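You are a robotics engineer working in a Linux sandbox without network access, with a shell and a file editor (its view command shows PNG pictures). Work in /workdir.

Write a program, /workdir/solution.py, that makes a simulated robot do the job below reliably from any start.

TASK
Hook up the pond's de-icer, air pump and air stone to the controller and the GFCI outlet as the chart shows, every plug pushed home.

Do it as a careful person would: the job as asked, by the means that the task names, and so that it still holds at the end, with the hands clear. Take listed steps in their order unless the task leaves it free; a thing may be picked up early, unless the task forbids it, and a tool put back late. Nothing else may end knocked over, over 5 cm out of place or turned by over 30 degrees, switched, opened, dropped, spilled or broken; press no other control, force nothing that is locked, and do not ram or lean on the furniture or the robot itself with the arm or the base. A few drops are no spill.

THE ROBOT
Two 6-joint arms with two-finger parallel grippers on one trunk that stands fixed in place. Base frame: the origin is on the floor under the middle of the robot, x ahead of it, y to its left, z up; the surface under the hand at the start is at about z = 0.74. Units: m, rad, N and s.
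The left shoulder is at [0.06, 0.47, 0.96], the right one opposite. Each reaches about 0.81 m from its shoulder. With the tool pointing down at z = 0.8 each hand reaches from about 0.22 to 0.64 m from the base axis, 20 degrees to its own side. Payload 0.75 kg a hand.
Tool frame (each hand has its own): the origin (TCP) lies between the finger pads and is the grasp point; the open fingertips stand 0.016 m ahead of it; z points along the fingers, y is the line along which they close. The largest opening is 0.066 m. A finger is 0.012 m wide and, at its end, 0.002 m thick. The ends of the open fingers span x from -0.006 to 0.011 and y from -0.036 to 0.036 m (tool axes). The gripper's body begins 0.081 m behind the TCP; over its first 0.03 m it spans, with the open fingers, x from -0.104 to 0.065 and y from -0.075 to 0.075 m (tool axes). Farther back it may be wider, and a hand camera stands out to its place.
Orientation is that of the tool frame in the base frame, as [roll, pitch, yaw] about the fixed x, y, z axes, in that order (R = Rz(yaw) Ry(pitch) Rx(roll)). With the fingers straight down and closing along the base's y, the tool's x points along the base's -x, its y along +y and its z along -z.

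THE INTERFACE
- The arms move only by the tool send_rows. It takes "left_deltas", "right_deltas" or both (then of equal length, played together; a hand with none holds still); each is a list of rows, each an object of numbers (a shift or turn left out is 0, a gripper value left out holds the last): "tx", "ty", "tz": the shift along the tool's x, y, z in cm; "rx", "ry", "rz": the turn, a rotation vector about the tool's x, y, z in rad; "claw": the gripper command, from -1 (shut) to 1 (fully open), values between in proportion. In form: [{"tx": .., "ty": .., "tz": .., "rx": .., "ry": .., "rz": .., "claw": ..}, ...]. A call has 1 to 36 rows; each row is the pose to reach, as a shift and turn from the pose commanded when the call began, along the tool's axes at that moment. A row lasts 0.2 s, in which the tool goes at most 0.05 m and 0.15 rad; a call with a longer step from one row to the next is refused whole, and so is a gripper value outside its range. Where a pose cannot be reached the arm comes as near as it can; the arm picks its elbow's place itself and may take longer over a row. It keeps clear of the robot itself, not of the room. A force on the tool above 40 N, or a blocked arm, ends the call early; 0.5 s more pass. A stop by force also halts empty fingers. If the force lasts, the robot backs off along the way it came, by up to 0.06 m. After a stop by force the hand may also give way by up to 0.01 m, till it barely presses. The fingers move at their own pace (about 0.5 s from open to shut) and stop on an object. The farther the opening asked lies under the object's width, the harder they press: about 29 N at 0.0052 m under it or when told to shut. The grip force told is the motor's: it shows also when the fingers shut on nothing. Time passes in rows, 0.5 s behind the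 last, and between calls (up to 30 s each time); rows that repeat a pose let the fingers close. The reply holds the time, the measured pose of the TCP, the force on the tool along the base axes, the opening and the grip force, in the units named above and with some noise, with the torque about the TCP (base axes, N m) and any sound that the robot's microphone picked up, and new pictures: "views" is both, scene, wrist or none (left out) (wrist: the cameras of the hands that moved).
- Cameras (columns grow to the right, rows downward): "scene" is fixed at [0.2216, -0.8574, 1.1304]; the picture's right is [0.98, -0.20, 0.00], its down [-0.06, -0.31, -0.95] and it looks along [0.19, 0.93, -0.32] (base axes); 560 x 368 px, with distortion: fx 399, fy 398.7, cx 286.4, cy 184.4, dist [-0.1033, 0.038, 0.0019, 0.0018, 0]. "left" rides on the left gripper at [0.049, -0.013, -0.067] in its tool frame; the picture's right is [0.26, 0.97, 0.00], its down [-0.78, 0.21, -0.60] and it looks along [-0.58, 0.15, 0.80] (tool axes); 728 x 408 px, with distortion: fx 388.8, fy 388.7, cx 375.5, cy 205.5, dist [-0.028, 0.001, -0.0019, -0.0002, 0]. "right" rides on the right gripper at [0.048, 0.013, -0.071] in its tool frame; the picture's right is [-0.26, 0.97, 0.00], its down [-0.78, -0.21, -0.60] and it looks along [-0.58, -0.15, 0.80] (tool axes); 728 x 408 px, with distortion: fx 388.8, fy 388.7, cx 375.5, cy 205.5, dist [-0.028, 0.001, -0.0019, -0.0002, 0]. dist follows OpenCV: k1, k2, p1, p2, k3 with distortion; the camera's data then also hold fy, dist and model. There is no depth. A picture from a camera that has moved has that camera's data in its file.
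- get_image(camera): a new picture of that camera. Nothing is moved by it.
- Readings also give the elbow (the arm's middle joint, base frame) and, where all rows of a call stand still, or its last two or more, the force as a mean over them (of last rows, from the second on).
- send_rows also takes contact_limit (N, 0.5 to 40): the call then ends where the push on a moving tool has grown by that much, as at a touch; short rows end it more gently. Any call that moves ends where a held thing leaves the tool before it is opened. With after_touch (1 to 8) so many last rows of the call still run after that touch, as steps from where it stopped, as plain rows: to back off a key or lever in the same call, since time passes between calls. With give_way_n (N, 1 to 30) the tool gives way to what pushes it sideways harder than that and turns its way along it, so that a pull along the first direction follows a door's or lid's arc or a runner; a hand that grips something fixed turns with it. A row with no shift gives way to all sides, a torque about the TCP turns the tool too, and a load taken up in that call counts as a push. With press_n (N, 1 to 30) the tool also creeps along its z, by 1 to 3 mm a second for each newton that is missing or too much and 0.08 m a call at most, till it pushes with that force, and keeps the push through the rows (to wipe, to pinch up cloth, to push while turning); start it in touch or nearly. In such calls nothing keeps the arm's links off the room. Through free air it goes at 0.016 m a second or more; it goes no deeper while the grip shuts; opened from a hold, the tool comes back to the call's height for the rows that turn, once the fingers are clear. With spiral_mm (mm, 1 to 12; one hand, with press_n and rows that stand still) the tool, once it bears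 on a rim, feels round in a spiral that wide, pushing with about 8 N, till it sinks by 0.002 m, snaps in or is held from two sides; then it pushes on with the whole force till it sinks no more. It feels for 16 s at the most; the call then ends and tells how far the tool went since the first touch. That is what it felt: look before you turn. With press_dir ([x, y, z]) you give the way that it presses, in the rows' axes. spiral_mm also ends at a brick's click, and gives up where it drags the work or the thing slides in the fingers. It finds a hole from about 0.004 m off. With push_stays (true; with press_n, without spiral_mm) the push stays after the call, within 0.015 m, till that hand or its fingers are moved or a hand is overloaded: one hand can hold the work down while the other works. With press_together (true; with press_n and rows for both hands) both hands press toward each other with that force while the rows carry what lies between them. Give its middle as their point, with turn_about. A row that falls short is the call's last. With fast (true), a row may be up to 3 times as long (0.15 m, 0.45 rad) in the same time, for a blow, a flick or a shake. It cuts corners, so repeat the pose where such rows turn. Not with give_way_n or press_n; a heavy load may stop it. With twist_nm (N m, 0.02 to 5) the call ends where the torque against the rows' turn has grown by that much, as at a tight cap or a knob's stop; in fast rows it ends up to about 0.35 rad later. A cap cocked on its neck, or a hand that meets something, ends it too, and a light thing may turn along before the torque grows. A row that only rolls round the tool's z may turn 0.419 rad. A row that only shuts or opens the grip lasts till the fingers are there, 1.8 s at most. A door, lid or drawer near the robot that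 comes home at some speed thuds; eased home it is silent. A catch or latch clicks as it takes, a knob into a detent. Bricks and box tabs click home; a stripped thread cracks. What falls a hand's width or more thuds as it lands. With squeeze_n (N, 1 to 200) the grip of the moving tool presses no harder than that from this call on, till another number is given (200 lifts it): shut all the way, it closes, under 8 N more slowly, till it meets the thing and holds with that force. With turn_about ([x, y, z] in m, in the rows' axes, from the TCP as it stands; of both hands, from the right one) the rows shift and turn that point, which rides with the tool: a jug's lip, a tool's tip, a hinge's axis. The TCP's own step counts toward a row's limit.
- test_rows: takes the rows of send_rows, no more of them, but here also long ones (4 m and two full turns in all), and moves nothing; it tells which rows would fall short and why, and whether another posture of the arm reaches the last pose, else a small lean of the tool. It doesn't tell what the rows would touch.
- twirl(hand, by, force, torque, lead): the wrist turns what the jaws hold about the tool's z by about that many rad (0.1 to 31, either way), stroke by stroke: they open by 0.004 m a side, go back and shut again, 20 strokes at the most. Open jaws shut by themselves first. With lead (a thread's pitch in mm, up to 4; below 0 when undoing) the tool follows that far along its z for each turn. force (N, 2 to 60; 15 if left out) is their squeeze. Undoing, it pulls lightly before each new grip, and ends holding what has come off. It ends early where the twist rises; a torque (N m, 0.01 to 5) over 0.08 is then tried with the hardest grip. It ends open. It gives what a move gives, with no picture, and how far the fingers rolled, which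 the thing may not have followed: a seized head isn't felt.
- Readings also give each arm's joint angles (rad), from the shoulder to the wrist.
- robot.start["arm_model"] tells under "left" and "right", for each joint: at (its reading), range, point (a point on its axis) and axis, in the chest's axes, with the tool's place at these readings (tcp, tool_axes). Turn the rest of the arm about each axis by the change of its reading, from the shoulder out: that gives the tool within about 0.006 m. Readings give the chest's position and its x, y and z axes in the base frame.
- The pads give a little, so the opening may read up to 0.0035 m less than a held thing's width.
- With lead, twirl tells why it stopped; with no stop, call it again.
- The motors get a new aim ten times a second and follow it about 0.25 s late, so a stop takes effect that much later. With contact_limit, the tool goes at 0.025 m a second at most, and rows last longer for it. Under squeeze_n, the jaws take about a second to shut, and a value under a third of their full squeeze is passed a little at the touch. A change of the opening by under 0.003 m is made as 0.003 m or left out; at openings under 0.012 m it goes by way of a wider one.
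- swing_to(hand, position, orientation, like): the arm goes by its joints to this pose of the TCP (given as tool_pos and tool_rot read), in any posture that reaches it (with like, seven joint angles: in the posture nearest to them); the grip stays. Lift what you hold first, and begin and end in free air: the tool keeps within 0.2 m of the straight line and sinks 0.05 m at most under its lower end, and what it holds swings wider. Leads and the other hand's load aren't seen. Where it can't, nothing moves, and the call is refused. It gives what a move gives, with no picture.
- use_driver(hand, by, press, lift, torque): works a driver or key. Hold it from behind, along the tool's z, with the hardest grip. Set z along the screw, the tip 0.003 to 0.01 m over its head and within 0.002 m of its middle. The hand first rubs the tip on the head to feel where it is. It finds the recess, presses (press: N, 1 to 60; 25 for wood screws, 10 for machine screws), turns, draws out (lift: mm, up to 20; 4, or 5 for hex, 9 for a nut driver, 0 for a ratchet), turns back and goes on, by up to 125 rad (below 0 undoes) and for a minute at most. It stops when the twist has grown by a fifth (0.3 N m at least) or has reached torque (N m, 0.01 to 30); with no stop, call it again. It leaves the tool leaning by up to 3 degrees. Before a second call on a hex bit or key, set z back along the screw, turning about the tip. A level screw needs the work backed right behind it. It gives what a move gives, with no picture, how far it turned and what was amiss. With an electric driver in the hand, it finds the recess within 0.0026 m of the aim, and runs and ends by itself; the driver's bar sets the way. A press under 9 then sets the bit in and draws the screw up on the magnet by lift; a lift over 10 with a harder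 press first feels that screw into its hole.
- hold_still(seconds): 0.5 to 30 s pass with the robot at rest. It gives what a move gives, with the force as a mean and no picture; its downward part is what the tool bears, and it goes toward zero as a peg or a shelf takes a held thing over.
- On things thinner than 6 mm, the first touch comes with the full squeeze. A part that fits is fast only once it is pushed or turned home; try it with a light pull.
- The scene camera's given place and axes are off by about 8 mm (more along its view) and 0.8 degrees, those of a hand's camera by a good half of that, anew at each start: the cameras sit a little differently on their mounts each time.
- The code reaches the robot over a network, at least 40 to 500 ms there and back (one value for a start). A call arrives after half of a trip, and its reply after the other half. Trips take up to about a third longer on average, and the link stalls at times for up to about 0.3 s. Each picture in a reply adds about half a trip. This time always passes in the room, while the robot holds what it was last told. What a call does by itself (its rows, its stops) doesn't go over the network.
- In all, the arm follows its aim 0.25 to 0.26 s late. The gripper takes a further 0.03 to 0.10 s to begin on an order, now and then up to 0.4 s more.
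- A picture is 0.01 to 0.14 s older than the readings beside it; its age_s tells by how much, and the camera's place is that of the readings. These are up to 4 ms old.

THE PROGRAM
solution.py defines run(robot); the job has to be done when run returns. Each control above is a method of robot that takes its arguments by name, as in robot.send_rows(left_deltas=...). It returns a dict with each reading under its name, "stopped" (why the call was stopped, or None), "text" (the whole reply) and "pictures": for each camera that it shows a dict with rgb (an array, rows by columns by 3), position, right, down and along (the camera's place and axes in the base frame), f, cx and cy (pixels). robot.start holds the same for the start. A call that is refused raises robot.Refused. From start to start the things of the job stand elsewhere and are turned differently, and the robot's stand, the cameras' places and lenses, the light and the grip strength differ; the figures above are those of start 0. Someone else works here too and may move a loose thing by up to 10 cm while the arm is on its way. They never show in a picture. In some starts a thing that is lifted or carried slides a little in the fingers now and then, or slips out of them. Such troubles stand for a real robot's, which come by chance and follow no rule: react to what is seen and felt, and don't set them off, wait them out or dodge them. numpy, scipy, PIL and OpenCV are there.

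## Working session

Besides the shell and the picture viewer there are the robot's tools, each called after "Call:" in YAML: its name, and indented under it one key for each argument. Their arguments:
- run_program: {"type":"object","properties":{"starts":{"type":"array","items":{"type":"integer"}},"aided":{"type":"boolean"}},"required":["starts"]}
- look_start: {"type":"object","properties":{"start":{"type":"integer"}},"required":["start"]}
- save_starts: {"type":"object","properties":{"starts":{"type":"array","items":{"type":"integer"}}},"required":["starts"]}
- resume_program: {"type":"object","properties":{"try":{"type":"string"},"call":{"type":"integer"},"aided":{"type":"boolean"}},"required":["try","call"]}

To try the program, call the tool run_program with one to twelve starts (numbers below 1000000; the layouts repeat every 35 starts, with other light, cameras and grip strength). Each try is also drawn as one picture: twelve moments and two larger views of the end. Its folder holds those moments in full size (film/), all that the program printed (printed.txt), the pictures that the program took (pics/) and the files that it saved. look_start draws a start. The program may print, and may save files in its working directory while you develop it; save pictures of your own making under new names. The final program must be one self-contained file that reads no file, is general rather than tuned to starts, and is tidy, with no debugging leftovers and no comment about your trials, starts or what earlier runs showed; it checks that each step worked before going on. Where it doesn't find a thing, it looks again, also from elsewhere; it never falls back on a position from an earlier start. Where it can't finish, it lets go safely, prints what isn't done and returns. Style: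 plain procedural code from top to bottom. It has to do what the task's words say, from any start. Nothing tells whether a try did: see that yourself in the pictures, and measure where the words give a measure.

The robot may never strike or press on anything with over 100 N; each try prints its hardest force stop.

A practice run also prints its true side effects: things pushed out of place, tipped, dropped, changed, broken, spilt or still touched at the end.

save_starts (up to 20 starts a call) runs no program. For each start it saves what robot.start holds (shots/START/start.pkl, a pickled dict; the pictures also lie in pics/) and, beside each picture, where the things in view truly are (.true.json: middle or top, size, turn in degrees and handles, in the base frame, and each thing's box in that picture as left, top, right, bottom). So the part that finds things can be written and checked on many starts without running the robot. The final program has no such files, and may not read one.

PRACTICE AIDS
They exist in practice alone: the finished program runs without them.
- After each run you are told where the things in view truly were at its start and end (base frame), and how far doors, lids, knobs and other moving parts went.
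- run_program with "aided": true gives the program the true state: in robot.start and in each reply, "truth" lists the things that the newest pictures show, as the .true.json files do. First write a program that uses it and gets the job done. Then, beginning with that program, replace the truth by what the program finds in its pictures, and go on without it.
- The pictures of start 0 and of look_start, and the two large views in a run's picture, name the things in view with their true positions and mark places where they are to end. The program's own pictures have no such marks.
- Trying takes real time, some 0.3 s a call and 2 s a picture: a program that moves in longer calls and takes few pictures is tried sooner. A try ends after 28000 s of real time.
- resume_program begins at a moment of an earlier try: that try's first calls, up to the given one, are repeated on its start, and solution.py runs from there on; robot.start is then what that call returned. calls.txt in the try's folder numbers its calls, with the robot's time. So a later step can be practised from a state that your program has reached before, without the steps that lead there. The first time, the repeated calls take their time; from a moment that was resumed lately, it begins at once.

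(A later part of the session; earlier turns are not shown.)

```bash
cd /workdir; cat dev/p1_geom.py dev/p2_move.py
```

```text
from functools import lru_cache
from itertools import product

import cv2
import numpy as np
from scipy.ndimage import map_coordinates
from scipy.optimize import least_squares
from scipy.spatial.transform import Rotation

# ------------------------------------------------------------------ the robot

SIDE = {"left": 1.0, "right": -1.0}
UPPER_ARM = np.array([0.0596, 0.0, 0.3])
FOREARM, HAND = 0.3, 0.1997
WIDEST = 0.066
UP = np.array([0.0, 0.0, 1.0])

# The front of the robot's own base, and how far its top lies under the shoulders.
BASE_FRONT, BASE_BELOW = 0.172, 0.12

# For each joint: the range to use (short of a straight elbow or wrist) and its stiffness in N m / rad.
LOWEST = np.array([-3.05, -1.81, 0.40, -1.9, 0.12, -3.05])
HIGHEST = np.array([3.05, 1.22, 3.10, 1.9, 2.19, 3.05])
STIFFNESS = np.array([70.0, 265.0, 220.0, 75.0, 140.0, 10.0])

# ----------------------------------------------------------------- the things

# Each socket's mark on the common front of the devices: colour, distance to the
# left of POWER, height over the bench and radius. The GFCI's is its earth hole.
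MARKS = {
    "de-icer": ("red", 0.305, 0.050, 0.0133),
    "GFCI": ("black", 0.155, 0.0303, 0.0032),
    "HEATER": ("red", 0.055, 0.038, 0.017),
    "POWER": ("black", 0.0, 0.038, 0.017),
    "PUMP": ("yellow", -0.055, 0.038, 0.017),
    "12 V": ("yellow", -0.150, 0.034, 0.0123),
    "AIR": ("blue", -0.200, 0.034, 0.0123),
    "stone": ("blue", -0.315, 0.0258, 0.0123),
}
EARTH_BELOW = 0.0077

# The chart: each lead's inner and outer socket, and the distance between its plugs.
LEADS = [("HEATER", "de-icer", 0.43), ("POWER", "GFCI", 0.37), ("PUMP", "12 V", 0.33), ("AIR", "stone", 0.34)]

# Each kind of plug: colour, the width and height of its body and the length of its nose.
# A plug's frame lies in the middle of the body, with x towards the nose.
PLUGS = {
    "red": ("red", 0.018, 0.018, 0.012),
    "yellow": ("yellow", 0.013, 0.013, 0.010),
    "blue": ("blue", 0.015, 0.015, 0.013),
    "appliance": ("black", 0.022, 0.018, 0.012),
    "mains": ("black", 0.025, 0.024, 0.020),
}
HALF_BODY = 0.015
KINDS = {name: mark[0] for name, mark in MARKS.items()} | {"GFCI": "mains", "POWER": "appliance"}

# The devices and the chart in the row's frame, as boxes with round corners:
# middle (x, y), half sizes (x, y), radius and height.
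DEVICES = [
    (0.098, 0.305, 0.0, 0.0, 0.088, 0.075), (0.098, 0.305, 0.0, 0.0, 0.045, 0.11), (0.02, 0.305, 0.02, 0.02, 0.0, 0.07),
    (0.035, 0.155, 0.035, 0.038, 0.0, 0.114), (0.05, 0.0, 0.05, 0.083, 0.0, 0.091), (0.06, -0.175, 0.06, 0.048, 0.0, 0.069),
    (0.056, -0.315, 0.0, 0.0, 0.047, 0.045), (0.02, -0.315, 0.02, 0.018, 0.0, 0.043), (0.24, 0.0, 0.11, 0.3, 0.0, 0.27),
]


# ------------------------------------------------------------------- geometry

def turn(vector):
    return cv2.Rodrigues(np.asarray(vector, float))[0]


def turn_vector(matrix):
    return Rotation.from_matrix(matrix).as_rotvec()


def frame(position=(0, 0, 0), axes=np.eye(3)):
    pose = np.eye(4)
    pose[:3, :3], pose[:3, 3] = axes, position
    return pose


def inverse(pose):
    return frame(-pose[:3, :3].T @ pose[:3, 3], pose[:3, :3].T)


def apply(pose, points):
    return np.asarray(points, float) @ pose[:3, :3].T + pose[:3, 3]


def level(position, heading):
    """A level frame whose x points along the heading."""
    return frame(position, turn(UP * heading))


def wrap(angle):
    return (angle + np.pi) % (2 * np.pi) - np.pi


def tool_at(arm, q):
    """The tool's pose for six joint angles."""
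    s = -arm["side"]
    axes = turn([0, 0, s * q[0]]) @ turn([0, q[1], 0])
    position = arm["shoulder"] + axes @ UPPER_ARM
    axes = axes @ turn([0, q[2], 0])
    position = position + FOREARM * axes[:, 2]
    axes = axes @ turn([0, 0, s * q[3]]) @ turn([0, q[4], 0]) @ turn([0, 0, s * q[5]])
    return frame(position + HAND * axes[:, 2], axes)


def joints_for(arm, pose):
    """The joint angles (elbow up, wrist bent down) that come nearest to a pose."""
    s = -arm["side"]
    wrist = pose[:3, 3] - HAND * pose[:3, 2] - arm["shoulder"]
    a, b = np.linalg.norm(UPPER_ARM), FOREARM
    d = np.clip(np.linalg.norm(wrist), 0.05, a + b - 1e-4)
    bearing = np.arctan2(wrist[1], wrist[0])
    slope = np.arctan2(np.hypot(wrist[0], wrist[1]), wrist[2])
    upper = slope - np.arccos((a * a + d * d - b * b) / (2 * a * d)) - np.arctan2(UPPER_ARM[0], UPPER_ARM[2])
    fore = slope + np.arccos((b * b + d * d - a * a) / (2 * b * d))
    m = (turn([0, 0, bearing]) @ turn([0, fore, 0])).T @ pose[:3, :3]
    return np.array([s * bearing, upper, fore - upper, s * np.arctan2(m[1, 2], m[0, 2]),
                     np.arccos(np.clip(m[2, 2], -1, 1)), s * np.arctan2(m[2, 1], -m[2, 0])])


def readings(reply, name):
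    """One arm's readings from a reply."""
    axes = Rotation.from_euler("xyz", reply[name + "_tool_rot"]).as_matrix()
    return {"read": frame(reply[name + "_tool_pos"], axes),
            "q": np.delete(np.array(reply[name + "_joint angles"], float), 2),
            "width": reply[name + "_grip_width"],
            "force": np.array(reply[name + "_force"], float)}


def true_tool(arm, state, offsets=None):
    """Where the tool really is: its reading, put right by the joints' offsets."""
    offsets = arm["offsets"] if offsets is None else offsets
    return tool_at(arm, state["q"] + offsets) @ inverse(tool_at(arm, state["q"])) @ state["read"]


def new_arm(start, name):
    state = readings(start, name)
    picture = start["pictures"][name]
    axes = np.column_stack([picture["right"], picture["down"], picture["along"]])
    mount = inverse(state["read"]) @ frame(picture["position"], Rotation.from_matrix(axes).as_matrix())
    shoulder = np.add(start["chest position"], start["arm_model"][name]["point"][1])
    return {"name": name, "side": SIDE[name], "shoulder": shoulder, "offsets": np.zeros(6), "mount": mount,
            "now": state, "aim": state["read"], "astray": True, "trim": np.zeros(6), "snapped": False}


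# ------------------------------------------------------------------- pictures

def new_view(arm, picture):
    lens = (picture["f"], picture.get("fy", picture["f"]), picture["cx"], picture["cy"],
            *picture.get("dist", np.zeros(5))[:4])
    return dict(arm["now"], arm=arm, rgb=np.asarray(picture["rgb"]), lens=lens)


def camera_of(view):
    return true_tool(view["arm"], view) @ view["arm"]["mount"]


def pixels(view, camera, points):
    """Columns and rows of points; those behind the camera fall far outside."""
    fx, fy, cx, cy, k1, k2, p1, p2 = view["lens"]
    local = apply(inverse(camera), points)
    depth = np.maximum(local[..., 2], 1e-3)
    x, y = local[..., 0] / depth, local[..., 1] / depth
    r = np.minimum(x * x + y * y, 2.0)
    bend = 1 + k1 * r + k2 * r * r
    x1, y1 = np.clip(x, -2, 2), np.clip(y, -2, 2)
    return np.stack([fx * (x * bend + 2 * p1 * x1 * y1 + p2 * (r + 2 * x1 * x1)) + cx,
                     fy * (y * bend + 2 * p2 * x1 * y1 + p1 * (r + 2 * y1 * y1)) + cy], -1)


def sample(image, at, outside=0.0):
    return map_coordinates(image, [at[..., 1], at[..., 0]], order=1, cval=outside, output=np.float32)


def in_picture(view, at):
    rows, columns = view["rgb"].shape[:2]
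    return (at[..., 0] > 1) & (at[..., 0] < columns - 2) & (at[..., 1] > 1) & (at[..., 1] < rows - 2)


def balanced(view):
    """The picture's colours relative to the bench's wood."""
    image = cv2.GaussianBlur(view["rgb"].astype(np.float32), (0, 0), 0.7) + 4
    return image / view["arm"]["wood"].astype(np.float32)


def likeness(image, colour):
    """How much each pixel has of a colour: about 0 on wood and 1 on the colour itself."""
    r, g, b = image[..., 0], image[..., 1], image[..., 2]
    if colour == "red":
        return (r - np.maximum(g, b)) / r / 0.44
    if colour == "yellow":
        return (np.minimum(r, g) - b) / np.maximum(g, 0.35) / 0.48
    if colour == "blue":
        return (b - np.maximum(r, 0.62 * g)) / np.maximum(b, 0.35) / 0.62
    dark, grey = -np.log((r + g + b) / 3), np.log(b / r)
    grey = np.minimum(np.minimum(grey, 0.3), 1.5 - 2 * grey)
    return 0.65 * (dark - 0.3) + 2 * grey * np.clip((dark - 0.15) / 0.4, 0, 1)


def strength(image, colour):
    """Like likeness, but linear in the picture's values, so that blur shifts no edge."""
    weights = {"red": (1.0, -0.7, -0.3), "yellow": (0.5, 0.5, -1.0), "blue": (-0.9, 0.0, 0.9), "black": (-1.9, -0.1, 0.9)}
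    return image @ np.float32(weights[colour]) / 0.6


def steps_along(image, at, normals, reach):
    """Where an image falls most steeply along each normal: the offset and the fall."""
    offsets = np.arange(-reach - 1.5, reach + 1.51, 0.25)
    profile = sample(image, at[:, None] + offsets[:, None] * normals[:, None])
    fall = profile[:, :-12] - profile[:, 12:]
    offsets = offsets[6:-6]
    best = (fall * (1 - 0.3 * (offsets / reach) ** 2)).argmax(1)
    top = fall[np.arange(len(at)), best]
    weight = np.maximum(fall - 0.6 * top[:, None], 0) * (abs(offsets - offsets[best, None]) < 2.6)
    return (weight * offsets).sum(1) / (weight.sum(1) + 1e-9), top


# ---------------------------------------------------------------- the fingers

def finger(width, side, height):
    """A finger's corners in the tool frame, at its tip and so far up:
    front inner, rear inner, rear outer and front outer."""
    y = width / 2 - 0.00015
    tip = np.array([[-0.0013, y, 0.016], [0.0085, y, 0.016], [0.0085, y + 0.002, 0.016], [-0.0013, y + 0.002, 0.016]])
    flare = np.array([[-0.362, 0.1, -1], [0.2, 0.1, -1], [0.2, 0.432, -1], [-0.362, 0.432, -1]])
    return tip * [1, side, 1], (tip + height * flare) * [1, side, 1]


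def finger_outline(view, mount):
    """Points on the open fingers' outlines, with outward normals in the picture."""
    points, normals = [], []
    for side in (-1, 1):
        tip, top = finger(view["width"], side, 0.03)
        for a, b, count in ((top[0], tip[0], 14), (tip[0], tip[1], 8), (tip[2], (tip[2] + 2 * top[2]) / 3, 12)):
            line = a + np.linspace(0.15, 0.85, count)[:, None] * (b - a)
            run = np.gradient(pixels(view, mount, line), axis=0)
            points.append(line)
            normals.append(side * run[:, ::-1] * [1, -1] / np.linalg.norm(run, axis=1, keepdims=True))
    return np.vstack(points), np.vstack(normals)


def nudged(mount, change):
    return frame(mount[:3, 3] + change[:3], turn(change[3:]) @ mount[:3, :3])


def find_fingers(arm, views):
    """Fits the camera's seat on the hand to the fingers, which stay dark in all the views."""
    view = views[-1]
    light = np.percentile([v["rgb"].max(axis=2) for v in views], 75, axis=0).astype(np.float32)
    dark = -np.log(cv2.GaussianBlur(light, (0, 0), 0.7) + 10)
    shifts = np.stack(np.meshgrid(*[np.arange(-80.0, 81, 2)] * 2), -1).reshape(-1, 1, 2)
    best, change = -np.inf, None
    for ahead in np.arange(-0.024, 0.025, 0.003):
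        guess = np.r_[arm["mount"][:3, 2] * ahead, 0, 0, 0]
        points, normals = finger_outline(view, nudged(arm["mount"], guess))
        at = pixels(view, nudged(arm["mount"], guess), points) + shifts
        score = np.clip(sample(dark, at - 3 * normals, -4) - sample(dark, at + 3 * normals, -4), -0.5, 0.5).mean(1)
        if score.max() > best:
            best, change = score.max(), guess
            change[:3] -= arm["mount"][:3, :2] @ shifts[score.argmax(), 0] * (0.097 - ahead) / view["lens"][0]
    for reach in (10, 6, 3):
        points, normals = finger_outline(view, nudged(arm["mount"], change))
        at = pixels(view, nudged(arm["mount"], change), points)
        seen = at + steps_along(-light, at, normals, reach)[0][:, None] * normals

        def misfit(x):
            across = ((pixels(view, nudged(arm["mount"], x), points) - seen) * normals).sum(1)
            return np.r_[across, x[:3] * 30, x[3:] * 100]

        change = least_squares(misfit, change, loss="soft_l1", f_scale=0.5, x_scale=1e-3).x
    fits = np.median(abs(misfit(change)[:-6])) < 0.5
    arm["mount"] = nudged(arm["mount"], change)
    arm["edges"] = (view, points, seen, normals)
    inside, outside = (np.median(sample(light, seen + side * 4 * normals)) for side in (-1, 1))
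    shade = cv2.morphologyEx(np.uint8(light < 0.4 * inside + 0.6 * outside), cv2.MORPH_OPEN, np.ones((5, 5)))
    _, patches, sizes, _ = cv2.connectedComponentsWithStats(shade)
    arm["shade"] = cv2.dilate(shade * (sizes[patches, cv2.CC_STAT_AREA] > 5000), np.ones((5, 5))) > 0
    return fits


def clear_of_fingers(view):
    """The pixels that the fingers leave free."""
    arm = view["arm"]
    if view["width"] > WIDEST - 0.002:
        return np.float32(~arm["shade"])
    free = np.ones(arm["shade"].shape, np.float32)
    for side in (-1, 1):
        corners = pixels(view, arm["mount"], np.vstack(finger(view["width"] - 0.0008, side, 0.06)))
        cv2.fillConvexPoly(free, cv2.convexHull(np.int32(corners * 8)), 0, shift=3)
    return free


def find_wood(arm, views):
    """The bench's colour in this arm's camera."""
    spots = np.stack(np.meshgrid(np.arange(0.26, 0.44, 0.01), np.arange(-0.45, 0.45, 0.01), [0.74]), -1).reshape(-1, 3)
    colours = []
    for view in views:
        at = pixels(view, camera_of(view), spots)
        column, row = np.int32(at[sample(clear_of_fingers(view), at) > 0.99]).T
        colours.append(view["rgb"][row, column])
    arm["wood"] = np.median(np.vstack(colours), axis=0) + 4


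# ---------------------------------------------- the row of devices, and the arms

def row_frame(x):
    """The row's frame: on the bench under POWER, with x pointing into the sockets."""
    return level(x[:3], x[3])


def mark_at(row, name):
    return apply(row, [0, MARKS[name][1], MARKS[name][2]])


def rings_in(view):
    """Coloured rings with a hole in the middle, as (colour, pixel)."""
    image, found = balanced(view), []
    for colour in ("red", "yellow", "blue"):
        mask = np.uint8(likeness(image, colour) > 0.55)
        outlines, family = cv2.findContours(mask, cv2.RETR_CCOMP, cv2.CHAIN_APPROX_NONE)
        for hole, links in zip(outlines, family[0] if outlines else []):
            if links[3] < 0 or len(hole) < 8 or cv2.contourArea(outlines[links[3]]) < 120:
                continue
            rim = outlines[links[3]]
            middle, sizes, _ = cv2.fitEllipse(rim)
            area = cv2.contourArea(rim)
            if (abs(area / (np.pi / 4 * sizes[0] * sizes[1]) - 1) < 0.06
                    and 0.025 < cv2.contourArea(hole) / area < 0.4
                    and np.linalg.norm(hole[:, 0].mean(0) - middle) < 0.12 * max(sizes)):
                found.append((colour, hole[:, 0].mean(0)))
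    return found


def rough_row(views):
    """The row's place from the rings in the views, with the marks that these are."""
    rings = [(view, colour, at) for view in views for colour, at in rings_in(view)]
    if len(rings) < 4:
        return None, []
    grid = np.stack(np.meshgrid(np.arange(0.40, 0.68, 0.01), np.arange(-0.3, 0.35, 0.01), [0.74],
                                np.arange(-0.3, 0.31, 0.05)), -1).reshape(-1, 4)
    leftward = np.stack([-np.sin(grid[:, 3]), np.cos(grid[:, 3]), 0 * grid[:, 3]], -1)
    misses = []
    for view, colour, at in rings:
        camera = camera_of(view)
        misses.append({name: np.linalg.norm(pixels(view, camera, grid[:, :3] + leftward * left + UP * high) - at, axis=1)
                       for name, (kind, left, high, _) in MARKS.items() if kind == colour})
    best = sum(np.minimum(np.min(list(miss.values()), axis=0), 90) ** 2 for miss in misses).argmin()
    named = [min(miss, key=lambda name: miss[name][best]) for miss in misses]
    return grid[best], [(view, name, at) for (view, _, at), name, miss in zip(rings, named, misses) if miss[name][best] < 90]


def measure_mark(view, row, name, least=0.6):
    """The pixel of a mark's middle, from its rim near where the row puts it, or None."""
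    colour, left, high, radius = MARKS[name]
    camera, free = camera_of(view), clear_of_fingers(view)
    middle = mark_at(row, name)
    sight = middle - camera[:3, 3]
    if not in_picture(view, pixels(view, camera, middle)) or sight @ row[:3, 0] < 0.4 * np.linalg.norm(sight):
        return None
    size = view["lens"][0] * radius / np.linalg.norm(sight)
    if size < 4:
        return None
    image = strength(balanced(view), colour)
    angles = np.linspace(0, 2 * np.pi, 48, endpoint=False)
    spokes = np.outer(np.cos(angles), row[:3, 1]) + np.outer(np.sin(angles), UP)
    for reach in (np.clip(0.3 * size, 4, 10), 3):
        at = pixels(view, camera, middle + radius * spokes)
        run = np.roll(at, -1, 0) - np.roll(at, 1, 0)
        normals = run[:, ::-1] * [1, -1] / np.linalg.norm(run, axis=1, keepdims=True)
        normals *= np.sign(((at - at.mean(0)) * normals).sum())
        offset, fall = steps_along(image, at, normals, reach)
        seen = at + offset[:, None] * normals
        good = (fall > 0.2) & (sample(free, seen + 3 * normals) > 0.99) & (sample(free, seen - 3 * normals) > 0.99)
        if good.mean() < least:
            return None

        def misfit(x):
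            rim = middle + x[0] * row[:3, 1] + x[1] * UP + (radius + x[2]) * spokes[good]
            return np.r_[((pixels(view, camera, rim) - seen[good]) * normals[good]).sum(1), x[2] * 1000]

        fit = least_squares(misfit, np.zeros(3), loss="cauchy", f_scale=0.1 * reach, x_scale=1e-3)
        middle = middle + fit.x[0] * row[:3, 1] + fit.x[1] * UP
    if (abs(fit.fun[:-1]) < 0.6).sum() < least * len(angles) or abs(fit.x[2]) > 0.0005 + 0.04 * radius:
        return None
    return pixels(view, camera, middle)


def adjust(arms, place, sightings, scale):
    """Fits the row's place, the joints' offsets and the cameras' seats to sightings of marks."""
    def misfit(x):
        row, parts, cameras = row_frame(x), [[(x[2] - 0.74) * 200]], {}
        own = {arm["name"]: x[4 + 12 * i:16 + 12 * i] for i, arm in enumerate(arms)}
        for view, name, at in sightings:
            arm, y = view["arm"], own[view["arm"]["name"]]
            if id(view) not in cameras:
                cameras[id(view)] = true_tool(arm, view, y[:6]) @ nudged(arm["mount"], y[6:])
            parts.append(pixels(view, cameras[id(view)], mark_at(row, name)) - at)
        for arm in arms:
            y, (view, points, seen, normals) = own[arm["name"]], arm["edges"]
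            parts.append(((pixels(view, nudged(arm["mount"], y[6:]), points) - seen) * normals).sum(1))
            parts.append(np.r_[y[:6] * [25, 40, 40, 12, 12, 12], y[9:] * 80])
        return np.concatenate(parts)

    start = np.concatenate([place] + [np.r_[arm["offsets"], np.zeros(6)] for arm in arms])
    fit = least_squares(misfit, start, loss="cauchy", f_scale=scale, x_scale=1e-3, max_nfev=25)
    for i, arm in enumerate(arms):
        y = fit.x[4 + 12 * i:16 + 12 * i]
        arm["offsets"], arm["mount"] = y[:6], nudged(arm["mount"], y[6:])
    return fit.x[:4], np.linalg.norm(fit.fun[1:1 + 2 * len(sightings)].reshape(-1, 2), axis=1)


def calibrate(arms, views):
    """The row's frame, with the arms calibrated on it; None if the views don't tell it."""
    place, sightings = rough_row(views)
    if place is None:
        return None, []
    for scale in (20, 3):
        place, misses = adjust(arms, place, sightings, scale)
    sightings = [(view, name, measure_mark(view, row_frame(place), name)) for view in views for name in MARKS]
    sightings = [s for s in sightings if s[2] is not None]
    if len(sightings) < 6:
        return None, []
    place, misses = adjust(arms, place, sightings, 1.0)
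    return row_frame(place), [s for s, miss in zip(sightings, misses) if miss < 2]


# --------------------------------------------------------------------- moving

def hand_axes(heading, tilt, lean=0.0):
    """The tool pointing down, its camera at the back: tilted towards the heading, leaning about it."""
    return turn(UP * heading) @ turn([lean, 0, 0]) @ turn([0, -tilt, 0]) @ np.diag([-1.0, 1.0, -1.0])


def comfort(q):
    """How far (rad) a posture stays from the ends of the joints' ranges."""
    return min((q - LOWEST).min(), (HIGHEST - q).min())


def posture(arm, pose):
    """The joint readings at which the tool truly has this pose."""
    return joints_for(arm, pose) - arm["offsets"]


def tool_now(arm):
    return true_tool(arm, arm["now"])


def jacobian(arm, q):
    """How the tool shifts and turns with each joint."""
    pose = tool_at(arm, q)
    moved = [tool_at(arm, q + 1e-5 * step) for step in np.eye(6)]
    return np.array([np.r_[m[:3, 3] - pose[:3, 3], turn_vector(m[:3, :3] @ pose[:3, :3].T)] for m in moved]).T / 1e-5


def between(a, b, t):
    return frame(a[:3, 3] + t * (b[:3, 3] - a[:3, 3]), a[:3, :3] @ turn(t * turn_vector(a[:3, :3].T @ b[:3, :3])))


def apart(a, b):
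    return np.linalg.norm(a[:3, 3] - b[:3, 3]), np.linalg.norm(turn_vector(a[:3, :3].T @ b[:3, :3]))


def route(arm, start, goal, pace):
    """Poses from a start to a goal: the TCP goes straight where it can, and the hand
    turns as the joints would, so that the wrist passes no singular posture."""
    length, angle = apart(start, goal)
    if length < 0.03 and angle < 0.1:
        count = int(length / pace) + 1
        return [between(start, goal, (i + 1) / count) for i in range(count)]
    q0, q1 = joints_for(arm, start), joints_for(arm, goal)
    shares = np.linspace(0, 1, 21)
    swung = [tool_at(arm, q0 + t * (q1 - q0)) for t in shares]
    poses = [frame(start[:3, 3] + t * (goal[:3, 3] - start[:3, 3]), pose[:3, :3]) for t, pose in zip(shares, swung)]
    if min(comfort(joints_for(arm, pose)) for pose in poses) < min(comfort(q0), comfort(q1), 0.0) - 0.05:
        poses = swung
    gone = np.cumsum([0] + [max(np.divide(apart(a, b), (pace, 3 * pace))) + 1e-9 for a, b in zip(poses, poses[1:])])
    places = np.interp(np.linspace(0, gone[-1], int(gone[-1]) + 2)[1:], gone, np.arange(21))
    return [between(poses[min(int(p), 19)], poses[min(int(p), 19) + 1], p - min(int(p), 19)) for p in places]


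def command(robot, arm, poses, opening=None):
    """Sends poses as rows and keeps track of the arm. Tells whether all of them ran."""
    name = arm["name"]
    for begin in range(0, len(poses), 30):
        part, rows = poses[begin:begin + 30], []
        for pose in part:
            step = inverse(arm["aim"]) @ pose
            numbers = np.r_[100 * step[:3, 3], turn_vector(step[:3, :3])]
            rows.append(dict(zip(("tx", "ty", "tz", "rx", "ry", "rz"), map(float, numbers))))
            if opening is not None:
                rows[-1]["claw"] = float(np.clip(2 * opening / WIDEST - 1, -1, 1))
        reply = robot.send_rows(**{name + "_deltas": rows}, views="none")
        arm["now"], arm["aim"] = readings(reply, name), part[-1]
        arm["snapped"] |= any(sound in str(reply.get("heard")) for sound in ("snap", "click"))
        if reply["stopped"] or any("out of reach" in key for key in reply):
            arm["aim"], arm["astray"] = arm["now"]["read"], True
            return False
    return True


def move(robot, arm, *goals, opening=None, pace=0.04):
    """Takes the tool through true poses, as nearly as its soft joints follow."""
    poses = [arm["aim"]]
    for goal in goals:
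        poses += route(arm, poses[-1], tool_at(arm, posture(arm, goal)), pace)
    return command(robot, arm, poses[1:] + poses[-1:], opening)


def trimmed(arm, pose):
    """The command for a true pose, allowing for what the creeping tool was found to trail by."""
    aim = tool_at(arm, posture(arm, pose))
    return frame(aim[:3, 3] + arm["trim"][:3], turn(arm["trim"][3:]) @ aim[:3, :3])


def creep(robot, arm, goal, way, stations, point=(0, 0, 0)):
    """Steers a point of the tool along a line through a goal, by stations (mm past the goal). It only ever
    goes forward, so that the joints' friction stays the same, and ends where something holds it up."""
    arm["trim"], arm["snapped"] = np.zeros(6), False
    for number, station in enumerate(stations):
        target = frame(way * station / 1000) @ goal
        if not command(robot, arm, route(arm, arm["aim"], trimmed(arm, target), 0.012)):
            return
        error = apply(target, point) - apply(tool_now(arm), point)
        if station > -4:
            if error @ way > 0.0028 or arm["snapped"]:
                return
            error -= (error @ way) * way
        elif number < 2:
            arm["trim"][3:] += 0.8 * turn_vector(target[:3, :3] @ tool_now(arm)[:3, :3].T)
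        arm["trim"][:3] = np.clip(arm["trim"][:3] + (0.6 if number else 0.9) * error, -0.02, 0.02)


def grip(robot, arm, opening):
    """Sets the fingers and returns the opening that they reach."""
    command(robot, arm, [arm["aim"]] * 4, opening)
    return arm["now"]["width"]


def push(robot, arm, pose, seat, force):
    """Makes the tool, held up near a pose, push along a seat's axis. The soft waist needs a command far to
    the side for that; only as much side force is let in, at the socket, as keeps this command in bounds."""
    q = joints_for(arm, trimmed(arm, pose))
    moves, lever = jacobian(arm, q), apply(seat, (HALF_BODY, 0, 0)) - pose[:3, 3]
    across = np.cross(UP, seat[:3, 0]) * np.sign(pose[1, 3] - arm["shoulder"][1])
    for side_force in np.arange(0, force + 0.1, 0.5):
        load = force * seat[:3, 0] + side_force * across
        order = q + moves.T @ np.r_[load, np.cross(lever, load)] / STIFFNESS
        if apart(tool_at(arm, order), tool_at(arm, q))[0] < 0.072:
            break
    start = joints_for(arm, arm["aim"])
    count = int(abs(order - start).max() / 0.02) + 1
    poses = [tool_at(arm, start + (order - start) * (i + 1) / count) for i in range(count)]
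    return command(robot, arm, poses + poses[-1:])


def look(robot, arm):
    return new_view(arm, robot.get_image(camera=arm["name"])["pictures"][arm["name"]])


def parking(arm):
    return frame((0.30, arm["side"] * 0.50, 1.05), hand_axes(0, -0.1))


def park(robot, arm):
    """Takes the open hand up and out of the other one's way. A swing there makes its commanded pose known."""
    if apart(tool_now(arm), parking(arm))[0] > 0.04:
        travel(robot, arm, parking(arm), WIDEST)
    if arm["astray"]:
        pose = parking(arm)
        reply = robot.swing_to(hand=arm["name"], position=pose[:3, 3].tolist(),
                               orientation=Rotation.from_matrix(pose[:3, :3]).as_euler("xyz").tolist(),
                               like=np.insert(joints_for(arm, pose), 2, 0).tolist())
        arm["now"], arm["aim"], arm["astray"] = readings(reply, arm["name"]), pose, False


def travel(robot, arm, goal, opening):
    """Takes the empty hand to a pose, keeping it above the devices on the way."""
    here, goals = tool_now(arm), []
    if np.hypot(*(goal - here)[:2, 3]) > 0.03 or apart(here, goal)[1] > 0.4:
        goals = [frame(np.r_[pose[:2, 3], 0.895], pose[:3, :3]) for pose in (here, goal) if pose[2, 3] < 0.875]
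    if here[2, 3] < 0.875 and goals:
        move(robot, arm, goals.pop(0))
    return move(robot, arm, *goals, goal, opening=opening)


# ------------------------------------------------------------------ the survey

# Poses of the left hand (x, y, z, and heading, tilt and lean in degrees) that show the
# bench and the sockets; the right hand takes their mirror images.
BENCH_LOOKS = [(0.26, 0.46, 1.02, 0, -15, 0), (0.26, 0.27, 1.02, 0, -15, 0), (0.26, 0.08, 1.02, 0, -15, 0)]
ROW_LOOKS = [(0.36, 0.03, 0.88, -10, 30, -10), (0.36, 0.04, 0.86, 35, 18, 0), (0.39, 0.16, 0.84, 0, 20, -12),
             (0.36, 0.30, 0.87, -50, 10, 0), (0.39, 0.30, 0.84, 5, 10, 10), (0.37, 0.20, 0.88, 45, 25, -10)]


def look_from(robot, arm, x, y, z, heading, tilt, lean):
    side = arm["side"]
    move(robot, arm, frame((x, side * y, z), hand_axes(*np.radians([side * heading, tilt, side * lean]))), opening=WIDEST)
    return look(robot, arm)


def survey(robot, arms):
    """Looks round with both hands and calibrates them. Returns the row's frame and the views."""
    views = []
    for arm in arms:
        park(robot, arm)
    for arm in arms:
        own = [look_from(robot, arm, *pose) for pose in BENCH_LOOKS + ROW_LOOKS]
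        park(robot, arm)
        find_fingers(arm, own)
        find_wood(arm, own)
        views += own
    return calibrate(arms, views)[0], views
```

```bash
cd /workdir; cat dev/p3_plugs.py dev/p4_plan.py
```

```text
# ---------------------------------------------------------------- seeing plugs

def barrel(*rings):
    """The corners of a round part, from its (x, radius) rings in mm."""
    angles = np.linspace(0, 2 * np.pi, 20, endpoint=False)
    return np.array([(x, r * np.cos(a), r * np.sin(a)) for x, r in rings for a in angles]) / 1000


def block(back, front, width, height, radius):
    """The corners of a box with round edges, from its sizes in mm."""
    ways = np.array([way for way in product((-1, 0, 1), repeat=3) if any(way)])
    ways = ways / np.linalg.norm(ways, axis=1, keepdims=True)
    cores = product((back + radius, front - radius), (radius - width / 2, width / 2 - radius), (radius - height / 2, height / 2 - radius))
    return np.vstack([core + radius * ways for core in cores]) / 1000


def parts_of(kind):
    """The convex parts that show in a plug's colour, and last its cord, which may bend."""
    tail = [barrel((-15, 4.55), (-25, 3.1)), barrel((-24, 3.5), (-45, 5))]
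    if kind == "mains":
        return [block(-14.6, 14.6, 24.3, 23.5, 2.7)] + tail
    if kind == "appliance":
        return [block(-14.3, 14.4, 21.0, 17.1, 2.3), block(13, 26.9, 15.2, 9.7, 0.7)] + tail
    r = PLUGS[kind][1] * 500 - 0.05
    return [barrel((15, r - 0.9), (14.1, r), (-12.9, r), (-15, r - 2.1))] + tail


PARTS = {kind: parts_of(kind) for kind in PLUGS}
WIDE = (-0.015, 0.015, 0.0025)


def first(entry):
    return entry[0]


def outline(view, camera, kind, pose, spacing):
    """Points (in the plug's frame) along a plug's outline in a view, with their outward normals."""
    hulls, points, normals = [], [], []
    for part in PARTS[kind]:
        at = pixels(view, camera, apply(pose, part))
        order = cv2.convexHull(np.float32(at), returnPoints=False)[:, 0]
        run = np.roll(at[order], -1, 0) - at[order]
        length = np.linalg.norm(run, axis=1) + 1e-9
        hulls.append((part[order], at[order], run, length, run[:, ::-1] * [1, -1] / length[:, None]))
    for hull in hulls[:-1]:
        corners, at, run, length, outward = hull
        gone = np.r_[0, np.cumsum(length)]
        stations = np.arange(1e-6, gone[-1], max(spacing, gone[-1] / 200))
        edge = np.searchsorted(gone, stations) - 1
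        share = ((stations - gone[edge]) / length[edge])[:, None]
        spots = (at[edge] + share * run[edge])[:, None]
        bare = np.all([((spots - other[1]) * other[4]).sum(2).max(1) > 1.5 for other in hulls if other is not hull], axis=0)
        points.append((corners[edge] + share * (np.roll(corners, -1, 0) - corners)[edge])[bare])
        normals.append(outward[edge][bare])
    return np.vstack(points), np.vstack(normals)


def colour_map(view, colour):
    """The view's likeness to a colour, from 0 to 1; unknown where a finger could be taken for it."""
    if colour not in view:
        value = np.clip(likeness(balanced(view), colour), 0, 1)
        if colour == "black":
            value[clear_of_fingers(view) == 0] = np.nan
        view[colour] = np.float32(value)
    return view[colour]


def shifted(pose, change):
    return pose @ frame(change[:3], turn(change[3:]))


def best_match(view, kind, pose, turns=np.zeros((1, 3)), shifts=np.zeros((1, 3))):
    """The turn and shift of a pose at which a plug's outline stands out most, and how much (1 at best)."""
    camera, image = camera_of(view), colour_map(view, PLUGS[kind][0])
    gap = max(2.0, 0.0016 * view["lens"][0] / max(np.linalg.norm(pose[:3, 3] - camera[:3, 3]), 0.05))
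    best = (-1.0, np.zeros(6))
    for vector in turns:
        turned = pose @ frame(axes=turn(vector))
        points, normals = outline(view, camera, kind, turned, gap)
        at = pixels(view, camera, apply(turned, points) + (shifts @ pose[:3, :3].T)[:, None])
        step = sample(image, at - gap * normals, np.nan) - sample(image, at + gap * normals, np.nan)
        known = np.maximum(np.isfinite(step).sum(1), 0.6 * len(points) + 1)
        score = np.nansum(np.clip(step, -0.2, 0.45), axis=1) / known / 0.45
        if score.max() > best[0]:
            best = (score.max(), np.r_[shifts[score.argmax()], vector])
    return best


def fit_plug(view, kind, prior, spread, change):
    """Fits a plug's outline to the edges in a view, beginning at a change of the prior pose, which is
    known to within the spread. Returns the pose and the share of the outline that was found."""
    colour, camera = PLUGS[kind][0], camera_of(view)
    image, free = strength(balanced(view), colour), clear_of_fingers(view)
    for reach in (6, 4, 3, 3):
        points, normals = outline(view, camera, kind, shifted(prior, change), 2.0)
        at = pixels(view, camera, apply(shifted(prior, change), points))
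        offset, fall = steps_along(image, at, normals, reach)
        shown = in_picture(view, at) & ((sample(free, at + 3 * normals) > 0.99) | (colour != "black"))
        good = shown & (fall > 0.1)
        slopes = np.array([((pixels(view, camera, apply(shifted(prior, change + step), points)) - at) * normals).sum(1)
                           for step in np.diag(spread) * 0.01]).T * 100
        noise = (1.0 if colour == "black" else 0.4) ** 2 * max(good.sum() / 8, 1)
        step = np.zeros(6)
        for doubt in (reach, reach / 2, reach / 4, reach / 6):
            weight = good / (1 + ((offset - slopes @ step) / doubt) ** 2) / noise
            step = np.linalg.solve(slopes.T * weight @ slopes + np.eye(6), slopes.T @ (weight * offset) - change / spread)
        change = change + step * spread
    found = good & (abs(offset - slopes @ step) < 1.5)
    return shifted(prior, change), found.sum() / max(shown.sum(), 0.5 * len(points) + 1)


def grid(*ranges):
    """All combinations of three (from, to, step) ranges; a plain number stands for itself."""
    return np.array(list(product(*[np.arange(r[0], r[1] + 1e-9, r[2]) if np.ndim(r) else [r] for r in ranges])), float)


def plugs_in(view, site, kind):
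    """The loose plugs of a kind that a view shows on the bench, as (score, pose)."""
    colour, _, height, _ = PLUGS[kind]
    camera = camera_of(view)
    spots = np.stack(np.meshgrid(np.arange(0.17, 0.72, 0.002), np.arange(-0.64, 0.70, 0.002), [site["row"][2, 3] + height / 2]), -1)[:, :, 0]
    mass = np.nan_to_num(sample(colour_map(view, colour), pixels(view, camera, spots)))
    mass *= np.linalg.norm(spots - camera[:3, 3], axis=2) < 2.5 * (camera[2, 3] - spots[..., 2])
    peaks = cv2.blur(mass, (5, 5)) - 0.7 * cv2.blur(mass, (31, 31))
    found = []
    for _ in range(25):
        index = np.unravel_index(peaks.argmax(), peaks.shape)
        if peaks[index] < 0.5 or len(found) == 6:
            break
        cv2.circle(peaks, (int(index[1]), int(index[0])), 12, 0, -1)
        if clearance(site, np.linspace(spots[index], camera[:3, 3], 60)).min() < 0.002:
            continue
        pose = level(spots[index], 0)
        pose = shifted(pose, best_match(view, kind, pose, grid(0, 0, (0, 6.2, np.pi / 12)), grid(WIDE, WIDE, 0))[1])
        found.append(max((plug_on_bench(view, kind, pose @ level((0, 0, 0), flip), 0.004) for flip in (0, np.pi)), key=first))
    return [(score, pose) for score, pose in sorted(found, key=first, reverse=True) if clearance(site, pose[None, :3, 3])[0] > 0.003]


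def plug_on_bench(view, kind, pose, doubt):
    """A lying plug's score and pose in a view, from a guess that is good to about the doubt."""
    change = best_match(view, kind, pose, grid(0, 0, (-0.2, 0.2, 0.1)), grid((-doubt, doubt, 0.002), (-doubt, doubt, 0.002), 0))[1]
    pose = fit_plug(view, kind, pose, np.array([0.02, 0.02, 0.002, 0.001, 0.02, 0.5]), change)[0]
    cord = sample(colour_map(view, PLUGS[kind][0]), pixels(view, camera_of(view), apply(pose, grid((-0.03, -0.018, 0.002), 0, 0))), 0.7)
    return best_match(view, kind, pose)[0] * (0.6 + 0.4 * min(np.nan_to_num(cord, nan=0.7).mean() / 0.8, 1)), pose


def wholly_shown(view, pose):
    """Tells whether a view has all of a lying plug, from its cord to its nose, clear of the fingers."""
    spots = apply(pose, grid((-0.032, 0.032, 0.008), (-0.012, 0.012, 0.012), 0))
    return sample(clear_of_fingers(view), pixels(view, camera_of(view), spots)).min() > 0.99


def plug_in_hand(view, kind, hold):
    """The held plug's pose in the tool's frame, from a view and its pose as last known; None if it doesn't show."""
    tool = true_tool(view["arm"], view)
    prior = tool @ hold
    near = best_match(view, kind, prior, grid(0, (-0.04, 0.04, 0.04), 0), grid((-0.002, 0.002, 0.001), 0, 0))
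    far = best_match(view, kind, prior, grid(0, (-0.6, 0.6, 0.06), 0), grid((-0.014, 0.014, 0.001), 0, (-0.01, 0.006, 0.001)))
    slid = far[0] > near[0] + 0.12
    spread = [0.006, 0.0003, 0.004, 0.001, 0.3, 0.02] if slid else [0.003, 0.0003, 0.001, 0.001, 0.04, 0.02]
    pose, share = fit_plug(view, kind, prior, np.array(spread), (far if slid else near)[1])
    along, _, over = apply(inverse(pose) @ tool, (0.003, 0, 0.016))
    return inverse(tool) @ pose if share > 0.45 and max(near[0], far[0]) > 0.6 and abs(along) < 0.018 and over < 0.005 else None


def gap_at(view, kind, seat):
    """How far the plug in a socket stands out of it in a view; None if no plug shows there."""
    score, change = best_match(view, kind, seat, shifts=grid((-0.014, 0.002, 0.001), (-0.001, 0.001, 0.001), 0))
    pose, share = fit_plug(view, kind, seat, np.array([0.01, 0.001, 0.0005, 0.001, 0.02, 0.02]), change)
    return -(inverse(seat) @ pose)[0, 3] if score > 0.4 and share > 0.4 else None


# -------------------------------------------------------------------- planning

def clearance(site, points):
    """How far points stay from the devices, the plugs in their sockets and the robot's base."""
    boxes = np.array(DEVICES + [(-0.02, MARKS[name][1], 0.02, PLUGS[KINDS[name]][1] / 2, 0.0, MARKS[name][2] + 0.015)
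                                for name in site["plugged"]])
    local = apply(inverse(site["row"]), points)[:, None]
    aside = np.linalg.norm(np.maximum(abs(local[..., :2] - boxes[:, :2]) - boxes[:, 2:4], 0), axis=2) - boxes[:, 4]
    devices = np.hypot(np.maximum(aside, 0), np.maximum(local[..., 2] - boxes[:, 5], 0)).min(1)
    beyond = np.maximum(points[:, ::2] - (BASE_FRONT, site["arms"][0]["shoulder"][2] - BASE_BELOW), 0)
    return np.minimum(devices, np.linalg.norm(beyond, axis=1))


@lru_cache(maxsize=None)
def hand_points(opening):
    """Points on the hand's underside, in the tool's frame: fingers, rail, camera and bracket."""
    plates = [(-0.0013 - 0.39 * up, 0.0085 + 0.27 * up, opening / 2 + 0.002 + 0.443 * up, 0.016 - up) for up in np.arange(0, 0.062, 0.01)]
    plates += [(-0.032, 0.025, 0.076, -0.08), (-0.032, 0.025, 0.076, -0.1), (0.03, 0.065, 0.023, -0.07),
               (0.03, 0.067, 0.023, -0.097), (-0.115, -0.04, 0.028, -0.095)]
    return np.array([(x, y, z) for low, high, half, z in plates
                     for x in np.linspace(low, high, int((high - low) / 0.02) + 2) for y in np.linspace(-half, half, int(half / 0.007) + 2)])


def awkwardness(site, arm, pose, opening):
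    """What a tool pose costs for being near the arm's limits or near the devices; infinite if it won't do."""
    ease = comfort(posture(arm, pose))
    if ease < 0.01:
        return np.inf
    points = apply(pose, hand_points(opening))
    body = points[hand_points(opening)[:, 2] < -0.06]
    room = min(clearance(site, points).min(), body[:, 2].min() - site["row"][2, 3] - 0.015)
    return np.inf if room < 0.002 else 4 * max(1 - ease / 0.3, 0) ** 2 + 5 * max(1 - room / 0.012, 0) ** 2


def seat_of(site, socket):
    """The pose of a plug that is home in a socket."""
    _, left, high, _ = MARKS[socket]
    return site["row"] @ frame((-HALF_BODY, left, high + (EARTH_BELOW if socket == "GFCI" else 0)))


def is_round(kind):
    return PLUGS[kind][0] != "black"


def rolled(pose, angle):
    return pose @ frame(axes=turn([angle, 0, 0]))


def lying(site, pose, kind):
    """The level pose on the bench under a pose."""
    return level(np.r_[pose[:2, 3], site["row"][2, 3] + PLUGS[kind][2] / 2], np.arctan2(pose[1, 0], pose[0, 0]))


def grasp_of(kind, plug, tilt, lean, along):
    """For a lying plug: the tool's pose with a fingertip on the bench, the plug's pose in the shut
    hand and the opening to come with. A square plug rolls up to lie flat between leaning pads."""
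    _, width, height, _ = PLUGS[kind]
    axes, span, middle = hand_axes(0, tilt, lean), width, height / 2
    if not is_round(kind):
        span = width * np.cos(lean) + height * abs(np.sin(lean))
        middle = (height * np.cos(lean) + width * abs(np.sin(lean))) / 2
    lowest = min((finger(width, side, 0)[0] @ axes[2]).min() for side in (-1, 1))
    depth = (middle + lowest - 0.003 * axes[2, 0]) / axes[2, 2]
    hold = frame((0.003, 0, depth), hand_axes(0, tilt).T) @ frame((-along, 0, 0))
    return rolled(frame(UP * (middle - height / 2)) @ plug, lean) @ inverse(hold), hold, round(span + 0.01, 3)


def hover_over(grasp):
    return grasp @ frame((0.01, 0, -0.04))


def grasps_for(site, kind, plug):
    """The best way to pick a lying plug up, for each arm and tilt that has one."""
    ways = []
    for arm, tilt in product(site["arms"], np.radians(np.arange(-10, 41, 5))):
        options = []
        for lean in np.radians(np.arange(-40, 41, 5)):
            grasp, hold, opening = grasp_of(kind, plug, tilt, lean, -0.003)
            cost = awkwardness(site, arm, grasp, opening)
            if cost < np.inf:
                cost += awkwardness(site, arm, hover_over(grasp), opening) / 2 + (lean / (0.3 if is_round(kind) else 0.22)) ** 2
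                options.append({"cost": cost + ((tilt - 0.35) / 0.2) ** 2, "arm": arm, "tilt": tilt, "lean": lean, "along": -0.003, "hold": hold})
        ways += sorted(options, key=lambda way: way["cost"])[:1]
    return [way for way in ways if way["cost"] < np.inf]


def way_in(site, socket, arm, hold):
    """The cost of plugging a held plug in, and the best roll of the plug for it."""
    kind, seat, options = KINDS[socket], seat_of(site, socket), []
    opening = PLUGS[kind][1] + 0.008
    for roll in np.radians(np.arange(-20, 21, 10) if is_round(kind) else [0]):
        cost = sum(awkwardness(site, arm, rolled(seat @ frame((-back, 0, 0)), roll) @ inverse(hold), opening) for back in (0, 0.065))
        options.append((cost + (roll / 0.3) ** 2 + 10 * abs(seat[1, 3] - arm["shoulder"][1]), roll))
    return min(options)


def from_behind(site, socket):
    """The best way to take a plug in its socket by the sleeve behind its body: the arm, the plug's roll
    and its pose in the hand when the fingers' front edges bear on the body."""
    options, others = [], dict(site, plugged=site["plugged"] - {socket})
    for arm, tilt in product(site["arms"], (0.2, 0.35, 0.5)):
        hold = frame((-0.0038, 0, 0.009), hand_axes(0, tilt).T) @ frame((HALF_BODY, 0, 0))
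        for roll in (-0.3, 0, 0.3):
            pose = rolled(seat_of(site, socket), roll) @ inverse(hold)
            cost = awkwardness(others, arm, pose, 0.03) + awkwardness(others, arm, hover_over(pose), 0.03)
            cost += ((tilt - 0.35) / 0.15) ** 2 + (roll / 0.3) ** 2 + 10 * abs(pose[1, 3] - arm["shoulder"][1])
            options.append((cost, arm, roll, hold))
    return min(options, key=first)[1:]


def direct_plan(site, socket, grasps):
    """The cost and the grasp of the best way from the bench straight into a socket."""
    return min([(way["cost"] + way_in(site, socket, way["arm"], way["hold"])[0], way) for way in grasps] + [(np.inf, None)], key=first)


def rest_for(site, socket, grasps):
    """The cost, the grasp and the place for laying a plug down where it is easy to take to its socket."""
    kind, options = KINDS[socket], [(np.inf, None, None)]
    others = [pose[:3, 3] for name, pose in site["loose"].items() if name != socket]
    for back, aside, heading in product((0.11, 0.16, 0.21), (-0.12, -0.06, 0, 0.06, 0.12), (-0.7, 0, 0.7)):
        place = lying(site, seat_of(site, socket) @ level((-back, aside, 0), heading), kind)
        crowding = sum(max(1 - np.linalg.norm(other - place[:3, 3]) / 0.09, 0) * 20 for other in others)
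        again = [{"cost": awkwardness(site, arm, grasp_of(kind, place, tilt, 0, -0.003)[0], 0.035), "arm": arm,
                  "hold": grasp_of(kind, place, tilt, 0, -0.003)[1]} for arm in site["arms"] for tilt in (0.35, 0.55)]
        cost = min(direct_plan(site, socket, [way for way in again if way["cost"] < np.inf])[0], 30) + crowding + 15 * abs(aside) + abs(heading)
        options += [(cost + way["cost"] + awkwardness(site, way["arm"], place @ inverse(way["hold"]), 0.035), way, place) for way in grasps]
    return min(options, key=first)
```

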